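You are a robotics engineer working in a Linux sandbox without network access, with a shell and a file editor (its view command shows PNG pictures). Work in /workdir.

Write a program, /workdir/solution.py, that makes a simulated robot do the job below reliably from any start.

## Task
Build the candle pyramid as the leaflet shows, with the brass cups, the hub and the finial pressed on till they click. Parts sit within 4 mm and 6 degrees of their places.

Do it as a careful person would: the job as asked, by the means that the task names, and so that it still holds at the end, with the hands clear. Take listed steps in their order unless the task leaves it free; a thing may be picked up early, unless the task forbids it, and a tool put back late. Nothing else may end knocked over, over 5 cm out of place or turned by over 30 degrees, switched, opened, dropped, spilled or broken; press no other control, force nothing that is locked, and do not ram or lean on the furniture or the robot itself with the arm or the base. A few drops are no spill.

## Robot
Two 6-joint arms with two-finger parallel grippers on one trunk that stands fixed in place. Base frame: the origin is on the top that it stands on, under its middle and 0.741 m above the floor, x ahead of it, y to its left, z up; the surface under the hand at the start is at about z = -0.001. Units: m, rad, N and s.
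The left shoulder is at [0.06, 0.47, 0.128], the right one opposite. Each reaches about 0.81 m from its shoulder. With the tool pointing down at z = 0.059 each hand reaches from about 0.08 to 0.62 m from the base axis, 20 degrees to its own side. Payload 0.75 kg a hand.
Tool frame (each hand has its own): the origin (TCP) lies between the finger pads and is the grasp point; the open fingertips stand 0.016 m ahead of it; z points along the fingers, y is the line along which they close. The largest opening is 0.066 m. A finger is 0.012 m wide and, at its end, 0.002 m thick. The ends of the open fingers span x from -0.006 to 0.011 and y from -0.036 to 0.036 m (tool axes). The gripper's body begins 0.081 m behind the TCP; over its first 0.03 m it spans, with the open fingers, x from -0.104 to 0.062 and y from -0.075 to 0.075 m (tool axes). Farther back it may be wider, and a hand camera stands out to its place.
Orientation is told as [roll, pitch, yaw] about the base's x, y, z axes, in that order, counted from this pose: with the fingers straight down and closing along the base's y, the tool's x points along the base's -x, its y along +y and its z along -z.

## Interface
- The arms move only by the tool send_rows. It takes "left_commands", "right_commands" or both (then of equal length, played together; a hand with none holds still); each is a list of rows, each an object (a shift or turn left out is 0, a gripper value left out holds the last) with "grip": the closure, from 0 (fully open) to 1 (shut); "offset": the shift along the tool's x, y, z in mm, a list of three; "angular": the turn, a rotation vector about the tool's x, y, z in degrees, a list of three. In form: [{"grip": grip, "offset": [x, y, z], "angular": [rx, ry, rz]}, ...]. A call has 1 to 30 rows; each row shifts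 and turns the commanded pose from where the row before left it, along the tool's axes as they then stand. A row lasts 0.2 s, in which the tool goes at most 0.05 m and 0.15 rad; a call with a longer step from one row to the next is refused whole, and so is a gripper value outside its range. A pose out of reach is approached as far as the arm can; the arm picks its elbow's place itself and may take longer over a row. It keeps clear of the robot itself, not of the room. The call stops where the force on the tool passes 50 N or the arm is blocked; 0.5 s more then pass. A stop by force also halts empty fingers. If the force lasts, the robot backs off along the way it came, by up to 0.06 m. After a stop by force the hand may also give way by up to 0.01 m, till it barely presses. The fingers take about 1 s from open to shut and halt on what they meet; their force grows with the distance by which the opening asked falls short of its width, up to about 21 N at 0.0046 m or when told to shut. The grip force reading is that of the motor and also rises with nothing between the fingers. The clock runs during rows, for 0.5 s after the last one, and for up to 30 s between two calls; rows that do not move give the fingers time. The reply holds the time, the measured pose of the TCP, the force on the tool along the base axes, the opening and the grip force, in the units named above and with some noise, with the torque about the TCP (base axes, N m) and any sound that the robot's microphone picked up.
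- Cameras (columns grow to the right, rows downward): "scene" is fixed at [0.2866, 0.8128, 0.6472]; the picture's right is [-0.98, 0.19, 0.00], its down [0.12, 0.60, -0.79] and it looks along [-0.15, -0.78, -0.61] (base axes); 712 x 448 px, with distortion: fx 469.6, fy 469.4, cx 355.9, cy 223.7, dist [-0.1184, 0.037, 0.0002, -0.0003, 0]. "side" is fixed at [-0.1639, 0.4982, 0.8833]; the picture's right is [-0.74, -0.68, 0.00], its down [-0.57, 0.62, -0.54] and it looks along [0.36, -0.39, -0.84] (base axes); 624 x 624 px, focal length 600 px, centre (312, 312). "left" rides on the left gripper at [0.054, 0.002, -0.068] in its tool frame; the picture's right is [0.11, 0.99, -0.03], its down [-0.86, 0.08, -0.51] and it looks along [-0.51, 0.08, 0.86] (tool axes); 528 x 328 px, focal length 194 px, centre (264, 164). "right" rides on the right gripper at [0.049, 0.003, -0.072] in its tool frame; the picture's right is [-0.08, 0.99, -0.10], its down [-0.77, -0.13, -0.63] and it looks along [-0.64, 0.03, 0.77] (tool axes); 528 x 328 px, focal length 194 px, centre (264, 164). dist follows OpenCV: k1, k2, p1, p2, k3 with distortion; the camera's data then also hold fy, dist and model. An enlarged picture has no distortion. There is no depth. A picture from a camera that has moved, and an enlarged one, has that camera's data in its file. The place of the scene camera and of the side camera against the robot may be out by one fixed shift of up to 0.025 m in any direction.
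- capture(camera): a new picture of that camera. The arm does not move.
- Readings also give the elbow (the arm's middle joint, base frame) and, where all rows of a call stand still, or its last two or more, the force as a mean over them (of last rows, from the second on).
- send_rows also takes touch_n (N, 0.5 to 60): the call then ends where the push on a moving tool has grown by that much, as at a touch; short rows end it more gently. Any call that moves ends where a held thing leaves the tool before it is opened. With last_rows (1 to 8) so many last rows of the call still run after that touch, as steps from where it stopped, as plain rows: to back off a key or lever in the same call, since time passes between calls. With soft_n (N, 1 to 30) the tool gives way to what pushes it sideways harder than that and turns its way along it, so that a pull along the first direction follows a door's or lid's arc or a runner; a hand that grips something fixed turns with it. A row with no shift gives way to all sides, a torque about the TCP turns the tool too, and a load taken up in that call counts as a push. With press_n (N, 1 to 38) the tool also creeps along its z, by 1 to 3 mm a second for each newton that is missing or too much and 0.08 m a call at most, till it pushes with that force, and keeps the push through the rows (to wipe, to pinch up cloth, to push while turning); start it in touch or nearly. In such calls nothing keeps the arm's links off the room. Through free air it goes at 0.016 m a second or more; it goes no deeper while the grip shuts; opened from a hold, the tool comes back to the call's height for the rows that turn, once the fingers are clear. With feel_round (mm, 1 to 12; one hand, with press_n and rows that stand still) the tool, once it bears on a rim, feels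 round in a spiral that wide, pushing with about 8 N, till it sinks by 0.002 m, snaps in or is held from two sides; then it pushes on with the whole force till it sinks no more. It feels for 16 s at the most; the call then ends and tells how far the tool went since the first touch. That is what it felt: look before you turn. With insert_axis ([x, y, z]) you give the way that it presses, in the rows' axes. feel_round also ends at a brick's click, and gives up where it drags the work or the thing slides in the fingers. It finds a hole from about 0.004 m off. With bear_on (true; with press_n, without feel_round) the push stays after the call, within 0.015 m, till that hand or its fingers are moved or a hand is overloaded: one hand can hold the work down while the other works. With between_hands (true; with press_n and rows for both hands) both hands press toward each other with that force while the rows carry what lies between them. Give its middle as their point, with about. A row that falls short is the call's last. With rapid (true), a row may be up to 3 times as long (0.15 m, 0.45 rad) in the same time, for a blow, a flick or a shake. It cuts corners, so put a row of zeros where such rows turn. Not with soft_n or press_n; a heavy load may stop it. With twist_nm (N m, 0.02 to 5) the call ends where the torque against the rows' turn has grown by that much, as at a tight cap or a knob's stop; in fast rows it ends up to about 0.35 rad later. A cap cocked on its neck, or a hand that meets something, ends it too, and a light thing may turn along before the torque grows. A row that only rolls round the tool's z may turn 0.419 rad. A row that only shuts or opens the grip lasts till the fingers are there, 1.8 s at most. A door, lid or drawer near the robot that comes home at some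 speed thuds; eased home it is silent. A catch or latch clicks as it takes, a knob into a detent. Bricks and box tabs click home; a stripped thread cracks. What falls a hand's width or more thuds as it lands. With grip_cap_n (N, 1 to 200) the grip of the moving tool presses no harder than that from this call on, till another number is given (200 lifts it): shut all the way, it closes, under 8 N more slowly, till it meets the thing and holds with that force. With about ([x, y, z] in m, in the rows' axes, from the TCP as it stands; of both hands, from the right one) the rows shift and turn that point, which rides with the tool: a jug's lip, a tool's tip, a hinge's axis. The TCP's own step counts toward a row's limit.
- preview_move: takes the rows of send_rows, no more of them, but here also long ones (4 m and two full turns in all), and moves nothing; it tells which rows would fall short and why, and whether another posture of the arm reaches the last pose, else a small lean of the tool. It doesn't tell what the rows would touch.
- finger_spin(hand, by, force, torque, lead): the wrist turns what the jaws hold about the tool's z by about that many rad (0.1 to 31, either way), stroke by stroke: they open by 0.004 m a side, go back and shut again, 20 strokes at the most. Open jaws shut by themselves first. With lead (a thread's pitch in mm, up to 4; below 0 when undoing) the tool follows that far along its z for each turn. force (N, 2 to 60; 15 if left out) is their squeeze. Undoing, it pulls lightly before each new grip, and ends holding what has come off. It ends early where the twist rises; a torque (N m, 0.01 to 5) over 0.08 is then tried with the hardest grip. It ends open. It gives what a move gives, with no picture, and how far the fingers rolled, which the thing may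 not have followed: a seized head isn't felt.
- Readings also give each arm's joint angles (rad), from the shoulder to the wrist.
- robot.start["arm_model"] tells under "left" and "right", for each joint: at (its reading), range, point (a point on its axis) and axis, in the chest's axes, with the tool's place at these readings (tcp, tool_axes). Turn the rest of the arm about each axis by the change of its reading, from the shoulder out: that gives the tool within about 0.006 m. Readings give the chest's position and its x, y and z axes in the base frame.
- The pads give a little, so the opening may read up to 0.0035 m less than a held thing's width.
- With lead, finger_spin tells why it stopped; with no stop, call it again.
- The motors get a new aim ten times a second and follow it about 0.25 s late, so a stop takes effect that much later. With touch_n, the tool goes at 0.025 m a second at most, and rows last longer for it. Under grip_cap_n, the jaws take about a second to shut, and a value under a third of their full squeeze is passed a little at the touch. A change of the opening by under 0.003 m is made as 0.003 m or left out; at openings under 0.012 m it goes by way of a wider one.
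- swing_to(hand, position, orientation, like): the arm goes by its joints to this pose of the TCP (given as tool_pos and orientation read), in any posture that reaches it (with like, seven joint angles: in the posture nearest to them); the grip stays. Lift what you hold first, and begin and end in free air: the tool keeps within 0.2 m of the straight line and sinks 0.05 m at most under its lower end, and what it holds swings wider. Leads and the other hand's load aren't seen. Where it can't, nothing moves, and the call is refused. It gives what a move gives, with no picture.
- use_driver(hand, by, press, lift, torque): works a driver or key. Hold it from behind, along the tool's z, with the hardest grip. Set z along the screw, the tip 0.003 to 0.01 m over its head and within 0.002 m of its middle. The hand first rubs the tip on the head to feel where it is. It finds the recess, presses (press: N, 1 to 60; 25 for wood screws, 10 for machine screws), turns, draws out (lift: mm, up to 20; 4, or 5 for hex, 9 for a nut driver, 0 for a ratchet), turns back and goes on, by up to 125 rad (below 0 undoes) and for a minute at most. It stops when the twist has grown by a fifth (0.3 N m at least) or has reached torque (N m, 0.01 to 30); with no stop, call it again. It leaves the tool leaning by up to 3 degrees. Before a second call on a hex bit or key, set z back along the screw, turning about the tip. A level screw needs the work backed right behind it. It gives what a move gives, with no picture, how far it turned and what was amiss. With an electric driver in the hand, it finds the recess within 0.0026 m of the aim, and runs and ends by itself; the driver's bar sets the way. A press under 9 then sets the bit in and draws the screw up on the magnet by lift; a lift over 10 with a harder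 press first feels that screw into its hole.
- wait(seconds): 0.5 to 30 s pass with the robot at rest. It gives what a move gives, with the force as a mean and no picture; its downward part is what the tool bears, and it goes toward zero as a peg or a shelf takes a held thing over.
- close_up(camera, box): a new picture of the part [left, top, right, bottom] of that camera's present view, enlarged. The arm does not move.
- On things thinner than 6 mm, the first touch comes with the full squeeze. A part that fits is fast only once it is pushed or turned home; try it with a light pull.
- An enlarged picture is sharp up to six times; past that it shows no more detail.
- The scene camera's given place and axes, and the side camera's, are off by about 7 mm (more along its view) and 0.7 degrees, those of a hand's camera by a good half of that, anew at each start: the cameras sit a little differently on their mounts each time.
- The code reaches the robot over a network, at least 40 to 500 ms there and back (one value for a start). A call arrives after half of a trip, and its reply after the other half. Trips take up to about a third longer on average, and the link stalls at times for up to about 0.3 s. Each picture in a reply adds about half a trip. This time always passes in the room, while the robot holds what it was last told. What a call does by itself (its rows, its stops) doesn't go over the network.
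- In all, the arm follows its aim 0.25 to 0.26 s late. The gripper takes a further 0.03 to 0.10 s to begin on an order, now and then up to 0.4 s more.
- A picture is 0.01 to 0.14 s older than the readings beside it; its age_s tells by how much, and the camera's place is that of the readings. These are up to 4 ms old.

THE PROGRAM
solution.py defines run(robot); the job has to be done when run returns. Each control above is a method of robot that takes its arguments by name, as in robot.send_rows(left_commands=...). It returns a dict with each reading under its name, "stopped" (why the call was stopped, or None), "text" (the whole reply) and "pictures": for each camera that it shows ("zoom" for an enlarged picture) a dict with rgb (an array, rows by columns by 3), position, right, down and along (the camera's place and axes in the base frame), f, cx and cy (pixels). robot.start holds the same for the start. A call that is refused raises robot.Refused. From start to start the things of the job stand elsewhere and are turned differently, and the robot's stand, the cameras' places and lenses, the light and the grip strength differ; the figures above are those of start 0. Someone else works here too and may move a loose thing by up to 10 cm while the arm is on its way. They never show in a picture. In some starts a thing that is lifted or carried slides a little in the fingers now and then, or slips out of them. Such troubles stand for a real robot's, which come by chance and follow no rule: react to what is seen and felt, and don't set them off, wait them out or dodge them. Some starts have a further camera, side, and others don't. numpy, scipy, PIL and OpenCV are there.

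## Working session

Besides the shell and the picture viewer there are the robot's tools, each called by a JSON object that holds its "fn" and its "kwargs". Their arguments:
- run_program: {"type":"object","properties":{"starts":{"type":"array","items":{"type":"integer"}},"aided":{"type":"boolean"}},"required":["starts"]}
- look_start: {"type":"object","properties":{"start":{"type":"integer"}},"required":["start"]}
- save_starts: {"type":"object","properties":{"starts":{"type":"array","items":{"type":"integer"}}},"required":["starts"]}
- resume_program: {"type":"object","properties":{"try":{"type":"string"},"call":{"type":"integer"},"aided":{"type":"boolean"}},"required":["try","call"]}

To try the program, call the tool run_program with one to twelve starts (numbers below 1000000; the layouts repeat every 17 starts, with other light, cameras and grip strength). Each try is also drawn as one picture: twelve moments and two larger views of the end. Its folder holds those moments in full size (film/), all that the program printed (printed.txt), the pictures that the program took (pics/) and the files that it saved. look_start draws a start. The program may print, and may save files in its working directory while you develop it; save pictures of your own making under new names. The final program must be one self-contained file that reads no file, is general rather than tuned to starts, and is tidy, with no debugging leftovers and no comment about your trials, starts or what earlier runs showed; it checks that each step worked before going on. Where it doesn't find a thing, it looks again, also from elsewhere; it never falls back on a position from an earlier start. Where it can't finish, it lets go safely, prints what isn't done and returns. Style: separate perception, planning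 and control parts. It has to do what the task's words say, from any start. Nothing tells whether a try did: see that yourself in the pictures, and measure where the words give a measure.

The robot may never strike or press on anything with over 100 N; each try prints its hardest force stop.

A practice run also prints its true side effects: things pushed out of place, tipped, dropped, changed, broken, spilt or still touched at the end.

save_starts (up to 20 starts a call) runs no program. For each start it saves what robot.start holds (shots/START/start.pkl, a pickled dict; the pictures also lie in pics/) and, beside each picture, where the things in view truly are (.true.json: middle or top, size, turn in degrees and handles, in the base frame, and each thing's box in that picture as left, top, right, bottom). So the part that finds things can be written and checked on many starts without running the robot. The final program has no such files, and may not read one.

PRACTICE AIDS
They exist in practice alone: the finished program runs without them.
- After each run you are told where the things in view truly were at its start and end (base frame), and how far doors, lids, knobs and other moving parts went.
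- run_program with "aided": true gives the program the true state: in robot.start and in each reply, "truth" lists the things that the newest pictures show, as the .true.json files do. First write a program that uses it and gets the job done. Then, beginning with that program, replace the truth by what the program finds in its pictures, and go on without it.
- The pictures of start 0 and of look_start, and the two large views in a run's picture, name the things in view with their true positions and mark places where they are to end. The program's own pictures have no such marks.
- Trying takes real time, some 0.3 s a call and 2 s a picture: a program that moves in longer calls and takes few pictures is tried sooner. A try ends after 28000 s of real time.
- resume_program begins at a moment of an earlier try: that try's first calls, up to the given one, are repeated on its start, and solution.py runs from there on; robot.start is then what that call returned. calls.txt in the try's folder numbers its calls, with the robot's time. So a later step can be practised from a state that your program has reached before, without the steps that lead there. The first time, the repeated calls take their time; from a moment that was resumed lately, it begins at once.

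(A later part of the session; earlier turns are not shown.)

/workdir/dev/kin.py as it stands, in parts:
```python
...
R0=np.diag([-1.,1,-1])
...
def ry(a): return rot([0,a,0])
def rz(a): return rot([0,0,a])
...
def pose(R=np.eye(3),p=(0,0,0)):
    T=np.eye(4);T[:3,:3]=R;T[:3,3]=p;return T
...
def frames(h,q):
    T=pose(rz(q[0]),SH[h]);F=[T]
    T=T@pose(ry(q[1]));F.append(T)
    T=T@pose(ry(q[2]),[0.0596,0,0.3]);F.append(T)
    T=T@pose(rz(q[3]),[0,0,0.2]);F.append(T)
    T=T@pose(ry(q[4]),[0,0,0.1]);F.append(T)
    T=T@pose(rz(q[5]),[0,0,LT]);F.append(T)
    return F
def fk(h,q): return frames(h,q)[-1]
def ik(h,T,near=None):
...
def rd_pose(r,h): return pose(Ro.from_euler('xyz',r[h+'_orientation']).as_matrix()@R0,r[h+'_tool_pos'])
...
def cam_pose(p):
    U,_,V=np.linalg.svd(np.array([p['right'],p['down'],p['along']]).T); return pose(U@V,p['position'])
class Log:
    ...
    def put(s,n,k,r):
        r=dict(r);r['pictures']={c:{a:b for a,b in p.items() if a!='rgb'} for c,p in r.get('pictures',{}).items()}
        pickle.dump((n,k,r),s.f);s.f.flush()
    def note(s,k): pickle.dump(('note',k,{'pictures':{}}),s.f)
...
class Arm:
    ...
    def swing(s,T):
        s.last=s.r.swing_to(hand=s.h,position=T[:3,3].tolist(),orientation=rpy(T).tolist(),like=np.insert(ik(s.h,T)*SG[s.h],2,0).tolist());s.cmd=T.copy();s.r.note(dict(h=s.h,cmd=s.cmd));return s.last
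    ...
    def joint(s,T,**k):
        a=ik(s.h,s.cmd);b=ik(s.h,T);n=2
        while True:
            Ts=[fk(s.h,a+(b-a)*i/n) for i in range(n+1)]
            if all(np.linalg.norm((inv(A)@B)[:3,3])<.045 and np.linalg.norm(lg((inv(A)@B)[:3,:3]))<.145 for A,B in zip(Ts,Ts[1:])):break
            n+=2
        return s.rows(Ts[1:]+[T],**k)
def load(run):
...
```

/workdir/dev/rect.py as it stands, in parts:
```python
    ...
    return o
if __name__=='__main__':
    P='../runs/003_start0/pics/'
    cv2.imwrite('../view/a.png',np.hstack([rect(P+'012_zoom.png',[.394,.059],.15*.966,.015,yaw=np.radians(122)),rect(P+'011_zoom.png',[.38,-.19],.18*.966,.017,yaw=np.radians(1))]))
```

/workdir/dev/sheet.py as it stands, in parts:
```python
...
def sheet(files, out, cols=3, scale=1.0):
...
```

View /workdir/view/a.png

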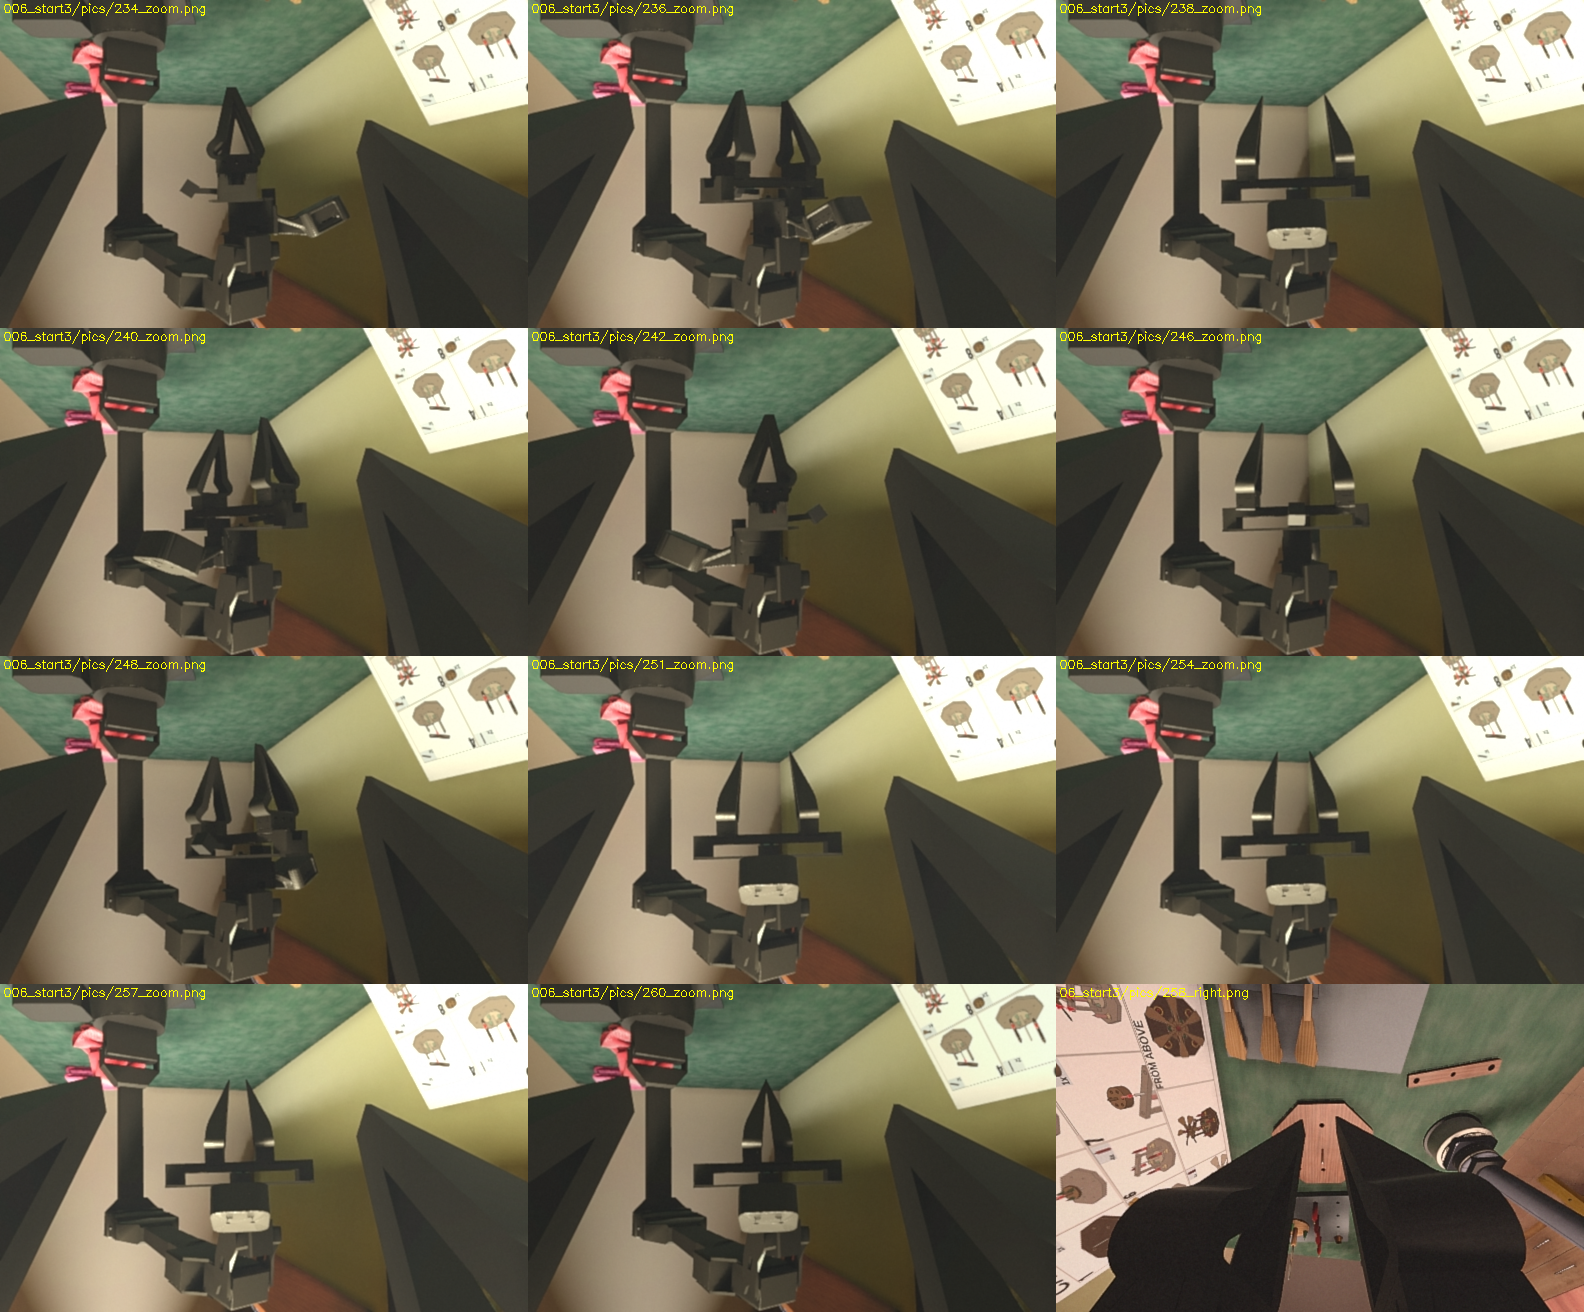

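```bash
cd /workdir; cat > src/a_geometry.py <<'E'
import itertools
import math

import cv2
import numpy as np
from scipy.spatial import ConvexHull
from scipy.spatial.transform import Rotation

MM = 0.001
DEG = math.pi / 180
UP = np.array([0.0, 0.0, 1.0])
norm = np.linalg.norm


# ======================================================================================
# Geometry
# ======================================================================================

def skew(v):
    return np.array([[0, -v[2], v[1]], [v[2], 0, -v[0]], [-v[1], v[0], 0]], float)


def turn(vector):
    """The pose that turns by a rotation vector."""
    result, angle = np.eye(4), norm(vector)
    if angle > 1e-12:
        k = skew(vector) / angle
        result[:3, :3] += math.sin(angle) * k + (1 - math.cos(angle)) * k @ k
    return result


def turn_x(angle):
    c, s = math.cos(angle), math.sin(angle)
    return np.array([[1, 0, 0, 0], [0, c, -s, 0], [0, s, c, 0], [0, 0, 0, 1.0]])


def turn_y(angle):
    c, s = math.cos(angle), math.sin(angle)
    return np.array([[c, 0, s, 0], [0, 1, 0, 0], [-s, 0, c, 0], [0, 0, 0, 1.0]])


def turn_z(angle):
    c, s = math.cos(angle), math.sin(angle)
    return np.array([[c, -s, 0, 0], [s, c, 0, 0], [0, 0, 1, 0], [0, 0, 0, 1.0]])


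def shift(x, y, z):
    return np.array([[1, 0, 0, x], [0, 1, 0, y], [0, 0, 1, z], [0, 0, 0, 1.0]])


def nudge(twist):
    """The pose for a small motion: three shifts, then a rotation vector."""
    result = turn(twist[3:])
    result[:3, 3] = twist[:3]
    return result


def twist_of(pose):
    r = pose[:3, :3]
    axis = np.array([r[2, 1] - r[1, 2], r[0, 2] - r[2, 0], r[1, 0] - r[0, 1]]) / 2
    sine, cosine = norm(axis), (r[0, 0] + r[1, 1] + r[2, 2] - 1) / 2
    if cosine < -0.99:
        axis = Rotation.from_matrix(r).as_rotvec()
    elif sine > 1e-12:
        axis *= math.atan2(sine, cosine) / sine
    return np.concatenate([pose[:3, 3], axis])


def inverse(pose):
    result = np.eye(4)
    result[:3, :3] = pose[:3, :3].T
    result[:3, 3] = -pose[:3, 3] @ pose[:3, :3]
    return result


def apply(pose, points):
    return points @ pose[:3, :3].T + pose[:3, 3]


def adjoint(pose):
    """Carries a small motion from the pose's own frame into the outer frame."""
    result = np.zeros((6, 6))
    result[:3, :3] = result[3:, 3:] = pose[:3, :3]
    result[:3, 3:] = skew(pose[:3, 3]) @ pose[:3, :3]
    return result


def unit(v):
    return v / (norm(v, axis=-1, keepdims=True) + 1e-12)


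def angle_between(a, b):
    return math.acos(min(1.0, max(-1.0, float(unit(a) @ unit(b)))))


def turn_onto(a, b):
    """The shortest turn that brings direction a onto direction b."""
    return turn(unit(skew(a) @ b) * angle_between(a, b))


def about(point, rotation):
    return shift(*point) @ rotation @ shift(*-np.asarray(point))


def wrap(angle, period=2 * math.pi):
    return (angle + period / 2) % period - period / 2


def spread(a, b, step):
    """Evenly spaced points between a and b, without the ends."""
    count = max(1, int(round(norm(np.subtract(b, a)) / step)))
    return np.asarray(a) + np.outer((np.arange(count) + 0.5) / count, np.subtract(b, a))
E
cat > src/b_solids.py <<'E'


# ======================================================================================
# Solids. Measures are in mm. An edge sample is a row of point, tangent and the normals
# of the two faces that meet there.
# ======================================================================================

def ring_samples(centre, radius, first, second, step):
    count = max(12, int(2 * math.pi * radius / step))
    angles = np.arange(count) * 2 * math.pi / count
    out = np.stack([np.cos(angles), np.sin(angles), np.zeros(count)], 1)
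    return np.hstack([centre + radius * out, np.cross(UP, out),
                      first[0] * out + first[1] * UP, second[0] * out + second[1] * UP])


def line_samples(a, b, first, second, step):
    points = spread(a, b, step)
    return np.hstack([points, np.tile(np.r_[unit(b - a), first, second], (len(points), 1))])


class Turned:
    """A round solid, given by its (radius, height) profile from the bottom up."""

    def __init__(self, profile, colour, at=(0, 0), step=1.0):
        self.colour, self.at = colour, np.array([*at, 0.0])
        self.profile = np.array([(0, profile[0][1]), *profile, (0, profile[-1][1])], float)
        self.run = np.diff(self.profile, axis=0)
        normals = unit(self.run[:, ::-1] * [1, -1])
        self.edges = np.vstack([np.zeros((0, 12))] + [
            ring_samples(self.at + z * UP, r, below, above, step)
            for (r, z), below, above in zip(self.profile[1:], normals, normals[1:])
            if r > 1 and below @ above < 0.85])
        self.flank = np.array([(*point, *n) for a, b, n in zip(self.profile, self.profile[1:], normals)
                               if n[0] > 0.2 for point in spread(a, b, step)])

    def outline(self, eye):
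        x, y, height = eye - self.at
        r, z, out, rise = self.flank.T
        cosine = (r - rise / out * (height - z)) / (math.hypot(x, y) + 1e-9)
        r, z, out, rise, cosine = (np.tile(v[abs(cosine) < 1], 2) for v in (r, z, out, rise, cosine))
        angles = math.atan2(y, x) + np.arccos(cosine) * np.repeat([1, -1], len(r) // 2)
        c, s = np.cos(angles), np.sin(angles)
        sides = np.stack([r * c + self.at[0], r * s + self.at[1], z, -rise * c, -rise * s, out,
                          out * c, out * s, rise, out * c, out * s, rise], 1)
        return np.vstack([self.edges, sides])

    def hides(self, points, eye, margin):
        tall = self.run[:, 1] > 1e-6
        (r0, z0), (dr, dz) = self.profile[:-1][tall].T, self.run[tall].T
        start, ray = points - self.at, eye - points
        rise = np.where(abs(ray[:, 2:]) < 1e-6, 1e-6, ray[:, 2:])
        enter, leave = (z0 - margin - start[:, 2:]) / rise, (z0 + dz + margin - start[:, 2:]) / rise
        low, high = np.maximum(np.minimum(enter, leave), 0), np.minimum(np.maximum(enter, leave), 1)
        radius, growth = r0 + margin + dr / dz * (start[:, 2:] - z0), dr / dz * rise
        a = (ray[:, :2] ** 2).sum(1)[:, None] - growth ** 2
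        b = (ray[:, :2] * start[:, :2]).sum(1)[:, None] - radius * growth
        c = (start[:, :2] ** 2).sum(1)[:, None] - radius ** 2
        nearest = np.clip(-b / np.maximum(a, 1e-9), low, high)
        inside = np.minimum.reduce([(a * t + 2 * b) * t + c for t in (low, high, nearest)]) < 0
        return (inside & (low < high)).any(1)

    def distance(self, points):
        local = points - self.at
        r, z = np.hypot(local[:, 0], local[:, 1]), local[:, 2]
        dr, dz = r[:, None] - self.profile[:-1, 0], z[:, None] - self.profile[:-1, 1]
        t = np.clip((dr * self.run[:, 0] + dz * self.run[:, 1]) / ((self.run ** 2).sum(1) + 1e-9), 0, 1)
        gap = np.sqrt(((dr - t * self.run[:, 0]) ** 2 + (dz - t * self.run[:, 1]) ** 2).min(1))
        inside = r < np.interp(z, self.profile[1:-1, 1], self.profile[1:-1, 0], -1, -1)
        return np.where(inside, -gap, gap)

    def skin(self, step):
        corners = self.profile[1:-1]
        levels = [corners] + [spread(a, b, step) for a, b in zip(corners, corners[1:]) if norm(b - a) > step]
        return np.vstack([ring_samples(self.at + z * UP, r, (0, 0), (0, 0), step)[:, :3]
                          for r, z in np.vstack(levels)])


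class Block:
    """A convex solid, given by its corners."""

    def __init__(self, corners, colour, step=1.0):
        self.colour, self.corners = colour, np.array(corners, float)
        hull = ConvexHull(self.corners)
        self.faces = np.unique(hull.equations.round(5), axis=0)
        normals = hull.equations[:, :3]
        self.lines = [(*self.corners[np.delete(hull.simplices[i], k)], normals[i], normals[j])
                      for i, others in enumerate(hull.neighbors) for k, j in enumerate(others)
                      if j > i and normals[i] @ normals[j] < 0.9999]
        self.edges = np.vstack([line_samples(*line, step) for line in self.lines])

    def outline(self, eye):
        return self.edges

    def hides(self, points, eye, margin):
        height = points @ self.faces[:, :3].T + self.faces[:, 3] - margin
        slope = (eye - points) @ self.faces[:, :3].T
        slope[abs(slope) < 1e-9] = 1e-9
        crossing = -height / slope
        return np.where(slope < 0, crossing, 0).max(1, initial=0) < np.where(slope > 0, crossing, 1).min(1, initial=1)

    def distance(self, points):
        return (points @ self.faces[:, :3].T + self.faces[:, 3]).max(1)

    def skin(self, step):
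        return np.vstack([self.corners] + [spread(a, b, step) for a, b, _, _ in self.lines if norm(b - a) > step])


def box(xs, ys, zs, colour, step=1.0):
    return Block(list(itertools.product(xs, ys, zs)), colour, step)


def round_hole(x, y, z, radius, facing=1):
    return ring_samples(np.array([x, y, z], float), radius, (0, facing), (-1, 0), 0.8)


def square_hole(pose, half):
    corners = apply(pose, np.array([(1, 1, 0), (-1, 1, 0), (-1, -1, 0), (1, -1, 0)]) * float(half))
    return np.vstack([line_samples(a, b, UP, unit(pose[:3, 3] - (a + b) / 2), 0.8)[1:-1]
                      for a, b in zip(corners, np.roll(corners, -1, 0))])


RIM, CREASE, HOLE = range(3)


class Shape:
    """Solids and hole mouths that move as one."""

    def __init__(self, solids, holes=()):
        self.solids = solids
        self.holes = np.vstack([np.zeros((0, 12)), *holes])
        self.skin = thinned(np.vstack([solid.skin(5.0) for solid in solids]), 2.0)
        self.centre = (self.skin.min(0) + self.skin.max(0)) / 2
        self.radius = norm(self.skin - self.centre, axis=1).max()

    def hides(self, points, eye, margin):
        """Which points the shape hides from the eye."""
        hidden = np.zeros(len(points), bool)
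        ray, offset = eye - points, self.centre - points
        t = np.clip((ray * offset).sum(1) / (ray ** 2).sum(1), 0, 1)
        near = np.flatnonzero(norm(offset - t[:, None] * ray, axis=1) < self.radius + margin + 1)
        if len(near):
            for solid in self.solids:
                hidden[near] |= solid.hides(points[near], eye, margin)
        return hidden

    def distance(self, points):
        return np.minimum.reduce([solid.distance(points) for solid in self.solids])

    def edges(self, eye, spacing):
        """The edges seen from the eye, no denser than the angle `spacing`.

        Gives points, the outward normals of their planes of sight, kinds and colours.
        """
        groups = [solid.outline(eye) for solid in self.solids] + [self.holes]
        colours = np.repeat([solid.colour for solid in self.solids] + [self.solids[0].colour],
                            [len(group) for group in groups])
        rows = np.vstack(groups)
        sight = unit(eye - rows[:, :3])
        first, second = (sight * rows[:, 6:9]).sum(1), (sight * rows[:, 9:]).sum(1)
        bend = (rows[:, 6:9] * rows[:, 9:]).sum(1)
        kinds = np.where(np.minimum(first, second) > 1e-4, CREASE, RIM)
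        kinds[len(rows) - len(self.holes):] = HOLE
        normals = np.cross(sight, rows[:, 3:6])
        seen = np.where(kinds == HOLE, first > 0.15, np.maximum(first, second) > -1e-4)
        seen &= ((kinds != CREASE) | ((bend < 0.85) & (np.minimum(first, second) > 0.12)))
        keep = np.flatnonzero(seen & (norm(normals, axis=1) > 0.1))
        outward = np.where((kinds == HOLE)[:, None], rows[:, 9:], rows[:, 6:9] + rows[:, 9:])
        normals = unit(normals) * np.where((normals * outward).sum(1) < 0, -1, 1)[:, None]
        keep = keep[~self.hides(rows[keep, :3] + 0.3 * sight[keep], eye, -0.04)]
        keep = keep[np.argsort(kinds[keep] == CREASE, kind="stable")]
        keep = keep[first_in_cells(sight[keep], spacing)]
        return rows[keep, :3], normals[keep], kinds[keep], colours[keep]


def first_in_cells(points, size):
    cells = np.floor(points / size).astype(np.int64) @ np.array([1, 1 << 16, 1 << 32])
    return np.sort(np.unique(cells, return_index=True)[1])


def thinned(points, size):
    return points[first_in_cells(points, size)]
E
cat > dev/lib.py <<'E'
import glob
for _f in sorted(glob.glob('/workdir/src/*.py')): exec(compile(open(_f).read(),_f,'exec'))
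np.set_printoptions(precision=4,suppress=True,linewidth=200)
E
cat > dev/fit0.py <<'E'
# simple offline single-picture fitter
from lib import *
import kin, pickle
class Pic:
    def __init__(s,p):
        s.bgr=cv2.imread(p['file']);s.f=p['f'];s.c=np.array([p['cx']-.5,p['cy']-.5]);s.C=kin.cam_pose(p);s.file=p['file']
        L=np.log(cv2.GaussianBlur(s.bgr.astype('f4'),(0,0),.7)+25)
        s.L=cv2.GaussianBlur(s.bgr.astype('f4'),(0,0),.7)
        s.h,s.w=L.shape[:2]
        def opp(g):
            m=g.mean(2,keepdims=True);return m+2.5*(g-m)
        s.gx=opp(cv2.Sobel(L,-1,1,0)/8);s.gy=opp(cv2.Sobel(L,-1,0,1)/8)
    def maps(s):
        xx,xy,yy=(s.gx**2).mean(2),(s.gx*s.gy).mean(2),(s.gy**2).mean(2);M=[]
        for a in np.arange(12)*np.pi/12:
            c,n=np.cos(a),np.sin(a);al=c*c*xx+2*c*n*xy+n*n*yy;g=np.maximum(al-4*(xx+yy-al),0);M.append((g/(g+.05**2)).astype('f4'))
        return M
    def proj(s,P): return P[:,:2]/P[:,2:]*s.f+s.c
def edges(pic,shape,T,k,hide=None,sp=3):
    eye=inverse(T)[:3,3]/k
    P,N,kind,col=shape.edges(eye,sp/pic.f)
    Q=apply(T,P*k);n=unit((N@T[:3,:3].T)[:,:2]);u=pic.proj(Q)
    ok=(Q[:,2]>.02)&(u[:,0]>3)&(u[:,1]>3)&(u[:,0]<pic.w-4)&(u[:,1]<pic.h-4)
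    if hide is not None: ok&=~hide(Q)
    return P[ok],Q[ok],u[ok],n[ok],kind[ok]
def coarse(pic,shape,T,k,hide=None,rng=30,step=2,rolls=np.arange(-6,7,1.5)):
    M=np.array([np.pad(cv2.dilate(m,np.ones((step+1,step+1))),rng+60,constant_values=.2) for m in pic.maps()]);best=(-1,)
    g=np.arange(-rng,rng+1,step);dx,dy=[a.ravel() for a in np.meshgrid(g,g)]
    P,Q,u,n,kind=edges(pic,shape,T,k,hide,4)
    if len(P)<10: return T,0
    c=unit(Q.mean(0));b=np.round(np.arctan2(n[:,1],n[:,0])/np.pi*12).astype(int)%12
    e1=unit(np.cross(c,[0,1,0]));e2=np.cross(c,e1)
    for roll in rolls:
      for sc in(.96,1,1.04):
        Rs=Rotation.from_rotvec((dx[:,None]*e1+dy[:,None]*e2)/pic.f+c*roll*DEG).as_matrix()
        d=Q.mean(0)*(sc-1)
        X=np.einsum('sij,nj->sni',Rs,Q+d);U=np.round(X[...,:2]/X[...,2:]*pic.f+pic.c+rng+60).astype(int)
        S=M[b[None],np.clip(U[...,1],0,M.shape[1]-1),np.clip(U[...,0],0,M.shape[2]-1)].mean(1);i=S.argmax()
        if S[i]>best[0]: best=(S[i],kin.pose(Rs[i])@shift(*d)@T)
    return best[1],best[0]
def measure(pic,u,n,L):
    t=np.arange(-L-1.5,L+1.51,.5);X=u[:,None]+t[None,:,None]*n[:,None];tn=n[:,::-1]*[1,-1]
    V=sum(cv2.remap(pic.L,(X+a*tn[:,None]).astype('f4'),None,cv2.INTER_CUBIC,borderMode=cv2.BORDER_REPLICATE) for a in(-1,0,1))/3
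    G=(V[:,2:]-V[:,:-2]);t=t[1:-1]
    Gn=G/(V.mean(1,keepdims=True)+25);m=Gn.mean(2,keepdims=True);E=np.sqrt(((m+2.5*(Gn-m))**2).mean(2))
    pk=(E[:,1:-1]>=E[:,:-2])&(E[:,1:-1]>E[:,2:]);S=np.where(pk,E[:,1:-1],0)*np.exp(-.5*(t[1:-1]/L*1.3)**2)
    i=S.argmax(1)+1;r=np.arange(len(u));a,b,c=E[r,i-1],E[r,i],E[r,i+1]
    d=t[i]+.5*np.clip(.5*(a-c)/(a-2*b+c-1e-9),-1,1);w=np.where(S.max(1)>0,b**2/(b**2+.03**2),0)
    return d,w
def jac(pic,Q,n):
    g=np.c_[n,-(n*Q[:,:2]).sum(1)/Q[:,2]]*(pic.f/Q[:,2:]);return np.c_[g,np.cross(Q,g)]
def fine(pic,shape,T,k,hide=None,Ls=(6,5,4,3,2,2,1.5)):
    for L in Ls:
        P,Q,u,n,kind=edges(pic,shape,T,k,hide,2)
        if len(P)<10: return T,0,None
        d,w=measure(pic,u,n,L);J=jac(pic,Q,n);x=np.zeros(6)
        for it in range(5):
            W=w/(1+((d-J@x)/(L/4))**2)**2;H=J.T@(W[:,None]*J);x=np.linalg.solve(H+np.diag([1e4]*3+[1e2]*3),J.T@(W*d))
        T=nudge(x)@T
    return T,W.mean(),H
def draw(pic,items,z=2,hide=None):
    im=cv2.resize(pic.bgr,None,fx=z,fy=z,interpolation=cv2.INTER_CUBIC)
    for shape,T,k in items:
        P,Q,u,n,kind=edges(pic,shape,T,k,hide)
        for p,kk in zip(u,kind): cv2.circle(im,tuple(((p+.5)*z*16-8).astype(int)),14,[(255,255,0),(255,0,255),(0,255,255)][kk],-1,cv2.LINE_AA,4)
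    return im
def mkbase(a=105,h=16,rp=60,rc=56.2,dp=5.3,dc=4.3,pin=2.5):
    R=a/np.cos(np.pi/8);an=np.pi/8+np.arange(8)*np.pi/4
    return Shape([Block([(R*np.cos(t),R*np.sin(t),z) for t in an for z in(-h,0)],0,1.5),Turned([(pin,0),(pin,47),(pin-1,48)],0)],
      [round_hole(x,0,0,dp) for x in(-rp,rp)]+[round_hole(x,y,0,dc) for x in(-rc,rc) for y in(-rc,rc)])
FING=Shape([Block([(x,sg*y,z) for z,xs,ys in((16,(-6,6),(32,36)),(-50,(-28,28),(38,62)),(-75,(-18,18),(38,62))) for x in xs for y in ys],0) for sg in(1,-1)])
def finger_hide(Ctool,m=5): return lambda Q:FING.hides(apply(Ctool,Q)*1000,Ctool[:3,3]*1000,m)
if __name__=='__main__':
    import sys,sheet
    B=mkbase()
    for run in sys.argv[1:]:
        L=kin.load('../runs/'+run);tb=L[0][2]['truth'][0];k=tb['size'][0]/210
        W=shift(*tb['centre'][:2],tb['foot_top_z'][0]+16*k)@turn_z(tb['yaw']*DEG);out=[];ims=[];prev={}
        for n,kw,r in L:
            if 'left_tool_pos' in r: last=r
            if n=='note': cmd=kw['cmd']
            if n=='capture':
                h=kw['camera'];pic=Pic(r['pictures'][h]);tool=kin.rd_pose(last,h);hide=finger_hide(inverse(tool)@pic.C)
                if last[h+'_finger_gap']<.06: continue
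                T,s0=coarse(pic,B,inverse(pic.C)@W,k,hide);T,q,H=fine(pic,B,T,k,hide)
                D=twist_of(inverse(tool)@W@inverse(T)@inverse(pic.C)@tool)
                out.append(dict(h=h,tool=tool,C=pic.C,T=T,q=q,H=H,W=W,k=k,cmd=cmd,p=r['pictures'][h],rd=last))
                ims.append(draw(pic,[(B,T,k)],1,hide))
                if len(out)%8==0: print(h,'%.2f %.2f'%(s0,q),D[:3]*1000,D[3:]/DEG)
        pickle.dump(out,open(f'fit_{run}.pkl','wb'));sheet.sheet(ims[::10][:9],'../view/a.png',3)
        print(np.round([o['q'] for o in out],2))
E
cd dev; time python3 fit0.py 005_start2 006_start0 006_start3
```

```text
left 0.87 0.73 [0.9613 7.2438 3.9732] [0.5084 1.7556 0.651 ]
left 0.91 0.70 [-0.5024  7.8742  5.0835] [-0.7685  1.1255  0.5016]
left 0.94 0.79 [3.8512 3.3833 4.4951] [ 1.8433  0.8566 -0.1061]
left 0.90 0.68 [-4.5265  3.4066  4.3086] [-1.2252 -1.2882  0.0162]
left 0.90 0.70 [4.8378 4.4057 4.0319] [ 1.6755  0.2499 -0.8287]
[0.7  0.75 0.69 0.76 0.69 0.7  0.63 0.73 0.7  0.71 0.7  0.68 0.75 0.77 0.57 0.7  0.73 0.76 0.46 0.63 0.72 0.55 0.57 0.79 0.76 0.64 0.62 0.76 0.75 0.65 0.67 0.68 0.63 0.78 0.77 0.66 0.71 0.75 0.74
 0.7  0.6  0.75 0.77 0.67 0.72]
left 0.94 0.70 [-5.4555 10.9116  7.6255] [-4.7096  0.7864  2.3525]
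left 0.86 0.71 [0.6785 4.4764 4.9996] [-0.3274  4.0745  2.1395]
left 0.95 0.65 [-6.3317  9.1677  9.5565] [-4.667   0.1859  2.8231]
left 0.84 0.80 [-14.4472   6.4456  11.7445] [-3.0841 -3.8322  2.7052]
left 0.92 0.78 [-6.7781  8.4745 11.9294] [-4.637 -0.902  2.69 ]
right 0.92 0.63 [-2.3441 -1.723  -0.3543] [0.4517 0.2147 2.2432]
right 0.91 0.67 [-1.869  -1.7902  0.2724] [0.6304 0.26   2.3338]
right 0.90 0.71 [-1.2986 -1.5321 -0.8532] [0.2857 0.0836 2.2692]
right 0.92 0.54 [-0.5021 -2.329  -0.309 ] [0.5501 0.3262 2.187 ]
right 0.90 0.74 [-2.5035 -3.3229 -1.8198] [-0.0558  0.9208  1.9902]
right 0.93 0.62 [ 0.6622 -0.9798 -1.2201] [0.0467 0.1202 1.938 ]
[0.66 0.78 0.81 0.61 0.78 0.68 0.75 0.7  0.79 0.67 0.77 0.76 0.6  0.7  0.7  0.71 0.77 0.72 0.73 0.7  0.67 0.66 0.77 0.65 0.59 0.74 0.73 0.62 0.76 0.81 0.68 0.8  0.7  0.67 0.65 0.79 0.78 0.73 0.72
 0.78 0.59 0.68 0.73 0.68 0.82 0.62 0.71 0.63 0.68 0.75 0.45 0.57 0.65 0.62 0.51 0.67 0.69 0.74 0.69 0.67 0.7  0.6  0.67 0.71 0.48 0.61 0.59 0.76 0.5  0.64 0.55 0.54 0.63 0.61 0.65 0.64 0.65 0.69
 0.64 0.74 0.66 0.61 0.67 0.6  0.64 0.48 0.58 0.62 0.66 0.63]
left 0.88 0.61 [ 13.0229 -14.6595   3.3753] [ 5.7607 -4.7309  2.8779]
left 0.87 0.58 [ 15.5749 -12.0333  -5.7557] [ 6.9504 -3.7067  1.0945]
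left 0.89 0.55 [20.5491  5.0647  3.1804] [6.8305 1.9632 4.1323]
left 0.88 0.48 [18.2106 -6.5314  2.6743] [ 7.2579 -1.5763  2.4599]
left 0.84 0.60 [16.0089  3.5013  9.8193] [6.0071 0.8417 5.884 ]
right 0.90 0.67 [ 0.1687 -0.8417  0.8627] [ 0.1099  0.1128 -1.0559]
right 0.89 0.76 [-0.8716  1.308   1.0481] [ 0.0731  0.4929 -1.1628]
right 0.91 0.69 [-2.3699 -0.0264  1.8714] [ 0.6024 -0.1504 -1.6877]
right 0.94 0.51 [ 3.6245 -1.8261 -1.0384] [-0.755  -0.1182 -1.9822]
right 0.92 0.62 [-1.0616 -1.1175  2.9852] [ 0.5127  0.5678 -1.5303]
right 0.92 0.60 [-3.1818  3.7147 -5.3683] [ 1.2446  1.5564 -0.7403]
[0.69 0.63 0.66 0.67 0.74 0.65 0.52 0.61 0.62 0.72 0.71 0.36 0.72 0.7  0.64 0.58 0.75 0.61 0.59 0.54 0.57 0.71 0.53 0.55 0.68 0.64 0.51 0.57 0.68 0.66 0.64 0.48 0.47 0.49 0.65 0.7  0.64 0.52 0.64
 0.6  0.63 0.68 0.63 0.52 0.69 0.74 0.63 0.67 0.59 0.72 0.58 0.62 0.64 0.55 0.68 0.76 0.75 0.75 0.67 0.72 0.57 0.58 0.67 0.69 0.47 0.71 0.66 0.74 0.71 0.57 0.75 0.51 0.57 0.72 0.68 0.64 0.69 0.66
 0.69 0.62 0.57 0.76 0.69 0.53 0.72 0.73 0.58 0.6  0.75 0.77]
real	0m58.564s
user	0m57.506s
sys	0m1.168s
```

View /workdir/view/a.png

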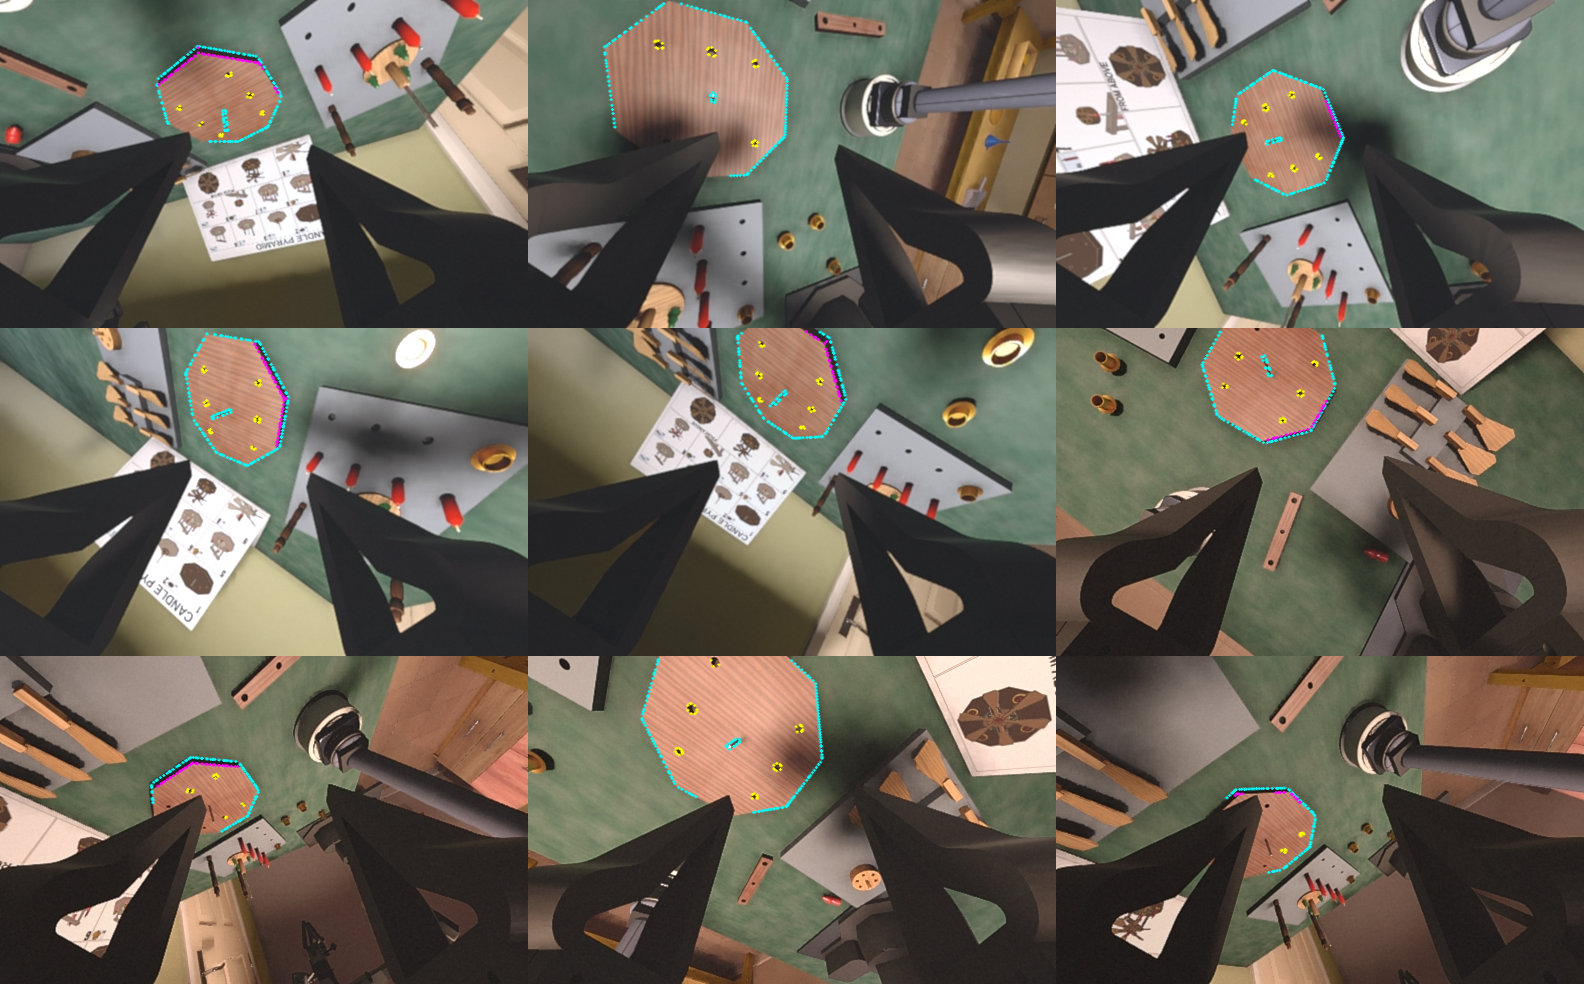

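```bash
cd /workdir/dev; cat > calfit.py <<'E'
from lib import *
import kin,pickle,sys
from scipy.optimize import least_squares
def grav(h,q):
    F=kin.frames(h,q)
    ms=[(1,F[1]@[0.02,0,.2,1],.8),(2,F[2]@[0,0,.1,1],.32),(3,F[3]@[0,0,.05,1],.41),(4,F[4]@[0,0,.045,1],.115),(5,F[5]@[-.012,0,-.095,1],.6)]
    ax=[F[0][:3,2],F[1][:3,1],F[2][:3,1],F[3][:3,2],F[4][:3,1],F[5][:3,2]]
    return np.array([sum(np.cross(c[:3]-F[j][:3,3],[0,0,-9.81*m])@ax[j] for l,c,m in ms if l>=j) for j in range(6)])
TERMS=dict(off=6,cam=6,base=6,comp=6,gain=6,back=6,gsign=6,scale=1)
PR=dict(off=[.1]*6,cam=[.005]*3+[.01]*3,base=[.0005]*3+[1e-5,1e-5,.01],comp=[.02]*6,gain=[.02]*6,back=[.01]*6,gsign=[.01]*6,scale=[.003])
def fit(D,h,terms,verbose=True):
    for d in D:
        d['qq']=kin.ik(h,d['tool']);d['g']=grav(h,d['qq']);d['L']=np.linalg.cholesky(d['H']+1e-6*np.eye(6)).T;d['e']=kin.ik(h,d['cmd'])-d['qq']
    em=np.median([d['e'] for d in D],0);em=(np.percentile([d['e'] for d in D],15,0)+np.percentile([d['e'] for d in D],85,0))/2
    M=nudge(np.mean([twist_of(inverse(d['tool'])@d['C']) for d in D],0));qm=np.mean([d['qq'] for d in D],0)
    for d in D: d['qq']=kin.ik(h,d['C']@inverse(M))
    def unp(x):
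        p={k:np.zeros(n) for k,n in TERMS.items()};i=0
        for t in terms:p[t]=x[i:i+TERMS[t]];i+=TERMS[t]
        return p
    def errs(x):
        p=unp(x);E=[]
        for d in D:
            q=d['qq']+p['off']+p['comp']*d['g']+p['gain']*(d['qq']-qm)+p['back']*np.tanh((d['e']-em)/.003)+p['gsign']*np.tanh(d['g']/.03)
            C=kin.fk(h,q)@M@nudge(p['cam']);T=inverse(C)@d['W']@nudge(p['base']);T[:3,3]*=1+p['scale'];E.append(twist_of(T@inverse(d['T'])))
        return np.array(E)
    pr=np.concatenate([PR[t] for t in terms])
    f=lambda x:np.r_[np.concatenate([d['L']@e/3 for d,e in zip(D,errs(x))]),x/pr]
    s=least_squares(f,np.zeros(len(pr)),x_scale=pr,loss='soft_l1',f_scale=2,max_nfev=15)
    E=errs(s.x);P=np.array([apply(nudge(e),d['T'][:3,3])-d['T'][:3,3] for d,e in zip(D,E)])
    print(h,terms,'cost %.0f'%s.cost,'base pos err mm',1.48*np.median(abs(P),0)*1000,'deg',1.48*np.median(abs(E[:,3:]),0)/DEG)
    if verbose:
        for t in terms: print('    ',t,unp(s.x)[t])
    return unp(s.x),M
if __name__=='__main__':
  for run,h in(('005_start2','left'),('006_start0','left'),('006_start0','right'),('006_start3','left'),('006_start3','right')):
    D=[d for d in pickle.load(open(f'fit_{run}.pkl','rb')) if d['h']==h and d['q']>.5]
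    fit(D,h,['off','cam','base','scale'],0);fit(D,h,['off','cam','base','scale','comp'],0);fit(D,h,['off','cam','base','scale','comp','gain','back','gsign'])
E
time python3 calfit.py
```

```text
left ['off', 'cam', 'base', 'scale'] cost 13 base pos err mm [0.278  0.347  0.7271] deg [0.3236 0.316  0.16  ]
left ['off', 'cam', 'base', 'scale', 'comp'] cost 12 base pos err mm [0.2543 0.3889 0.6578] deg [0.2971 0.282  0.1317]
left ['off', 'cam', 'base', 'scale', 'comp', 'gain', 'back', 'gsign'] cost 11 base pos err mm [0.2075 0.3439 0.6707] deg [0.2751 0.2738 0.1378]
     off [ 0.0112 -0.0078  0.0018 -0.0297  0.0129  0.0071]
     cam [ 0.004  -0.0018  0.0022 -0.0027 -0.0028 -0.003 ]
     base [-0.     -0.      0.0001  0.      0.      0.0066]
     scale [-0.0017]
     comp [-0.      0.0011 -0.0014  0.0013  0.0024  0.001 ]
     gain [ 0.0014 -0.003   0.0013 -0.0004 -0.0008  0.0001]
     back [ 0.0001 -0.0002 -0.0001  0.0002  0.      0.0002]
     gsign [-0.     -0.0001  0.      0.0005  0.      0.0013]
left ['off', 'cam', 'base', 'scale'] cost 61 base pos err mm [0.2997 0.2651 0.6352] deg [0.5188 0.4731 0.2678]
left ['off', 'cam', 'base', 'scale', 'comp'] cost 52 base pos err mm [0.374  0.3206 0.4137] deg [0.5827 0.4509 0.2425]
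left ['off', 'cam', 'base', 'scale', 'comp', 'gain', 'back', 'gsign'] cost 36 base pos err mm [0.335  0.3085 0.541 ] deg [0.5054 0.4798 0.2394]
     off [-0.0052  0.0298 -0.0039  0.0567  0.0342  0.0235]
     cam [-0.0005 -0.0009  0.0022 -0.0089 -0.0005 -0.0002]
     base [ 0.0006  0.0001 -0.      0.      0.      0.0142]
     scale [-0.0039]
     comp [ 0.     -0.0002 -0.0033 -0.0054  0.0016 -0.0015]
     gain [-0.0078 -0.0073  0.0055  0.0052  0.0066  0.0006]
     back [-0.0003 -0.0003 -0.0001 -0.0006 -0.0002 -0.0006]
     gsign [-0.      0.0003 -0.     -0.0004  0.0002 -0.0018]
right ['off', 'cam', 'base', 'scale'] cost 11 base pos err mm [0.2116 0.2152 0.4519] deg [0.2635 0.2084 0.1069]
right ['off', 'cam', 'base', 'scale', 'comp'] cost 10 base pos err mm [0.2062 0.2191 0.4397] deg [0.2795 0.209  0.1141]
right ['off', 'cam', 'base', 'scale', 'comp', 'gain', 'back', 'gsign'] cost 10 base pos err mm [0.2351 0.2358 0.4483] deg [0.2812 0.1763 0.1215]
     off [ 0.002   0.0044  0.0074 -0.0046 -0.0069  0.0386]
     cam [-0.0009  0.003  -0.0021  0.0055 -0.0023 -0.0004]
     base [-0.      0.0001 -0.      0.     -0.      0.0014]
     scale [-0.0002]
     comp [ 0.     -0.0002 -0.0014 -0.0004  0.0014 -0.0003]
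     gain [-0.0003 -0.0017 -0.0016 -0.0008 -0.0015  0.0002]
     back [-0.0001  0.0001 -0.     -0.0001 -0.0001  0.0003]
     gsign [-0.      0.      0.0001 -0.0002 -0.0001 -0.0011]
left ['off', 'cam', 'base', 'scale'] cost 39 base pos err mm [0.5917 0.4339 0.7313] deg [0.2609 0.4052 0.1749]
left ['off', 'cam', 'base', 'scale', 'comp'] cost 36 base pos err mm [0.3977 0.4613 0.7158] deg [0.2308 0.365  0.1995]
left ['off', 'cam', 'base', 'scale', 'comp', 'gain', 'back', 'gsign'] cost 29 base pos err mm [0.3475 0.3685 0.7808] deg [0.2646 0.4147 0.1958]
     off [-0.0577  0.0059 -0.0101  0.1046 -0.0684  0.0198]
     cam [ 0.0012 -0.0014  0.0013 -0.0006 -0.0012 -0.0009]
     base [ 0.0002  0.0002  0.0001 -0.     -0.     -0.026 ]
     scale [0.0007]
     comp [-0.      0.0007  0.0025  0.013  -0.0073 -0.0009]
     gain [-0.0038 -0.0054 -0.0029  0.0052 -0.0011 -0.0002]
     back [ 0.0006 -0.0001  0.0001  0.0001 -0.0003  0.0005]
     gsign [-0.      0.0001 -0.0001 -0.0006  0.0003 -0.0013]
right ['off', 'cam', 'base', 'scale'] cost 21 base pos err mm [0.2164 0.2842 0.5949] deg [0.2794 0.3272 0.1568]
right ['off', 'cam', 'base', 'scale', 'comp'] cost 18 base pos err mm [0.1836 0.1944 0.4938] deg [0.2773 0.3071 0.1795]
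right ['off', 'cam', 'base', 'scale', 'comp', 'gain', 'back', 'gsign'] cost 15 base pos err mm [0.1736 0.2696 0.4293] deg [0.2774 0.2715 0.1862]
     off [ 0.0069 -0.0004 -0.0077 -0.0162  0.0056 -0.0168]
     cam [ 0.0007 -0.0002  0.0033 -0.0011  0.0004 -0.0001]
     base [ 0.0001 -0.     -0.0001  0.      0.     -0.0018]
     scale [0.0003]
     comp [0.     0.0004 0.0012 0.0002 0.0008 0.0021]
     gain [ 0.0012 -0.005  -0.0025 -0.0047 -0.0035 -0.0007]
     back [ 0.0001  0.0005  0.0003  0.0001 -0.      0.0001]
     gsign [ 0.     -0.     -0.0001 -0.0002  0.      0.0028]
real	0m20.963s
user	0m26.202s
sys	0m0.111s
```

```bash
cd /workdir
cat > dev/exp2.py <<'E'
def run(robot):
    robot=Log(robot)
    A={h:Arm(robot,h) for h in('left','right')}
    rng=np.random.default_rng(1)
    for h,sg in(('right',-1),('left',1)):
        A[h].swing(pose(R0,[0.3,sg*0.47,0.28]))
    for h,T in(('left',pose(rz(-.9)@ry(-.4)@R0,[.3,.05,.14])),('right',pose(rz(.9)@ry(-.5)@R0@rz(2.5),[.33,.03,.22])),('right',pose(R0,[.2,-.2,.12]))):
        a=A[h];a.joint(pose(T[:3,:3],[T[0,3],T[1,3],.26]));a.joint(T);q0=ik(h,T)
        robot.note(dict(tag='loop',h=h,cmd=a.cmd))
        for v in [2,4,6,8,10,8,7,6,5,4,3,2,1,0,-1,-2,-4,-6,-8,-10,-8,-6,-4,-2,0,2,4,6]:
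            a.rows([fk(h,q0+v*.002*np.array([1,1,-1,1.5,1,2]))])
        for amp,hold in((.02,1),(.012,2)):
          robot.note(dict(tag='dither',h=h,cmd=a.cmd))
          for i in range(5):
            q=q0+rng.uniform(-.01,.01,6);n=12
            a.rows([fk(h,q+(-1)**(j+i)*amp*(1-j/n)*np.array([1,1,-1,1,1,1])) for j in range(n+1) for _ in range(hold)])
        a.joint(pose(T[:3,:3],[T[0,3],T[1,3],.26]))
        if h=='left': a.joint(pose(R0,[0.3,0.47,0.28]))
E
cat dev/kin.py dev/exp2.py > solution.py
cat > dev/an2.py <<'E'
from kin import *
import sys
np.set_printoptions(precision=1,suppress=True)
for n,kw,r in load(sys.argv[1]):
    if 'left_tool_pos' in r: last=r
    if n=='note':
        if 'tag' in kw: print(kw['tag'],kw['h']);q0=ik(kw['h'],kw['cmd']);continue
        h=kw['h'];qc=ik(h,kw['cmd']);q=ik(h,rd_pose(last,h))
        if 'q0' in dir(): print('%6.1f'%((qc-q0)[0]*1000),' '.join('%5.1f'%v for v in (qc-q)*1000),'|',' '.join('%4.1f'%v for v in last[h+'_contact_force']))
E
```

```text
(no output)
```

{"fn": "run_program", "kwargs": {"starts": [3]}}

```text
start 3: the program ran to its end; ended at 266 s after 126 calls; force stops 0; side effects: none; picture: runs/007_start3/film.png
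truly, at the start (base frame, m): pyramid base middle [0.268, 0.0, 0.025], turned -93.0 degrees; turntable middle [0.372, 0.278, 0.081], turned -170.0 degrees; turned pillar middle [0.418, 0.339, 0.067], turned -45.0 degrees; turned pillar middle [0.413, 0.172, 0.067], turned 48.0 degrees; cross beam middle [0.041, -0.132, 0.0], turned -174.0 degrees; slim red candle middle [0.307, 0.342, 0.035], turned 63.0 degrees; slim red candle middle [0.306, 0.287, 0.035], turned 171.0 degrees; slim red candle middle [0.304, 0.231, 0.035], turned 23.0 degrees; slim red candle middle [0.302, 0.175, 0.035], turned 122.0 degrees; wooden vane middle [0.271, -0.22, 0.03], turned 80.0 degrees; wooden vane middle [0.249, -0.337, 0.03], turned -100.0 degrees; wooden vane middle [0.321, -0.229, 0.03], turned 80.0 degrees; wooden vane middle [0.299, -0.346, 0.03], turned -100.0 degrees; wooden vane middle [0.371, -0.238, 0.03], turned 80.0 degrees; wooden vane middle [0.35, -0.355, 0.03], turned -100.0 degrees; brass candle cup middle [0.248, 0.344, 0.016], turned 152.0 degrees
truly, at the end (base frame, m): pyramid base middle [0.268, 0.0, 0.025], turned -93.0 degrees; turntable middle [0.372, 0.278, 0.081], turned -170.0 degrees; turned pillar middle [0.418, 0.339, 0.067], turned -45.0 degrees; turned pillar middle [0.413, 0.172, 0.067], turned 48.0 degrees; cross beam middle [0.041, -0.132, 0.0], turned -174.0 degrees; slim red candle middle [0.307, 0.342, 0.035], turned 63.0 degrees; slim red candle middle [0.306, 0.287, 0.035], turned 171.0 degrees; slim red candle middle [0.304, 0.231, 0.035], turned 23.0 degrees; slim red candle middle [0.302, 0.175, 0.035], turned 122.0 degrees; wooden vane middle [0.271, -0.22, 0.03], turned 80.0 degrees; wooden vane middle [0.249, -0.337, 0.03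], turned -100.0 degrees; wooden vane middle [0.321, -0.229, 0.03], turned 80.0 degrees; wooden vane middle [0.299, -0.346, 0.03], turned -100.0 degrees; wooden vane middle [0.371, -0.238, 0.03], turned 80.0 degrees; wooden vane middle [0.35, -0.355, 0.03], turned -100.0 degrees; brass candle cup middle [0.248, 0.344, 0.016], turned 152.0 degrees
```

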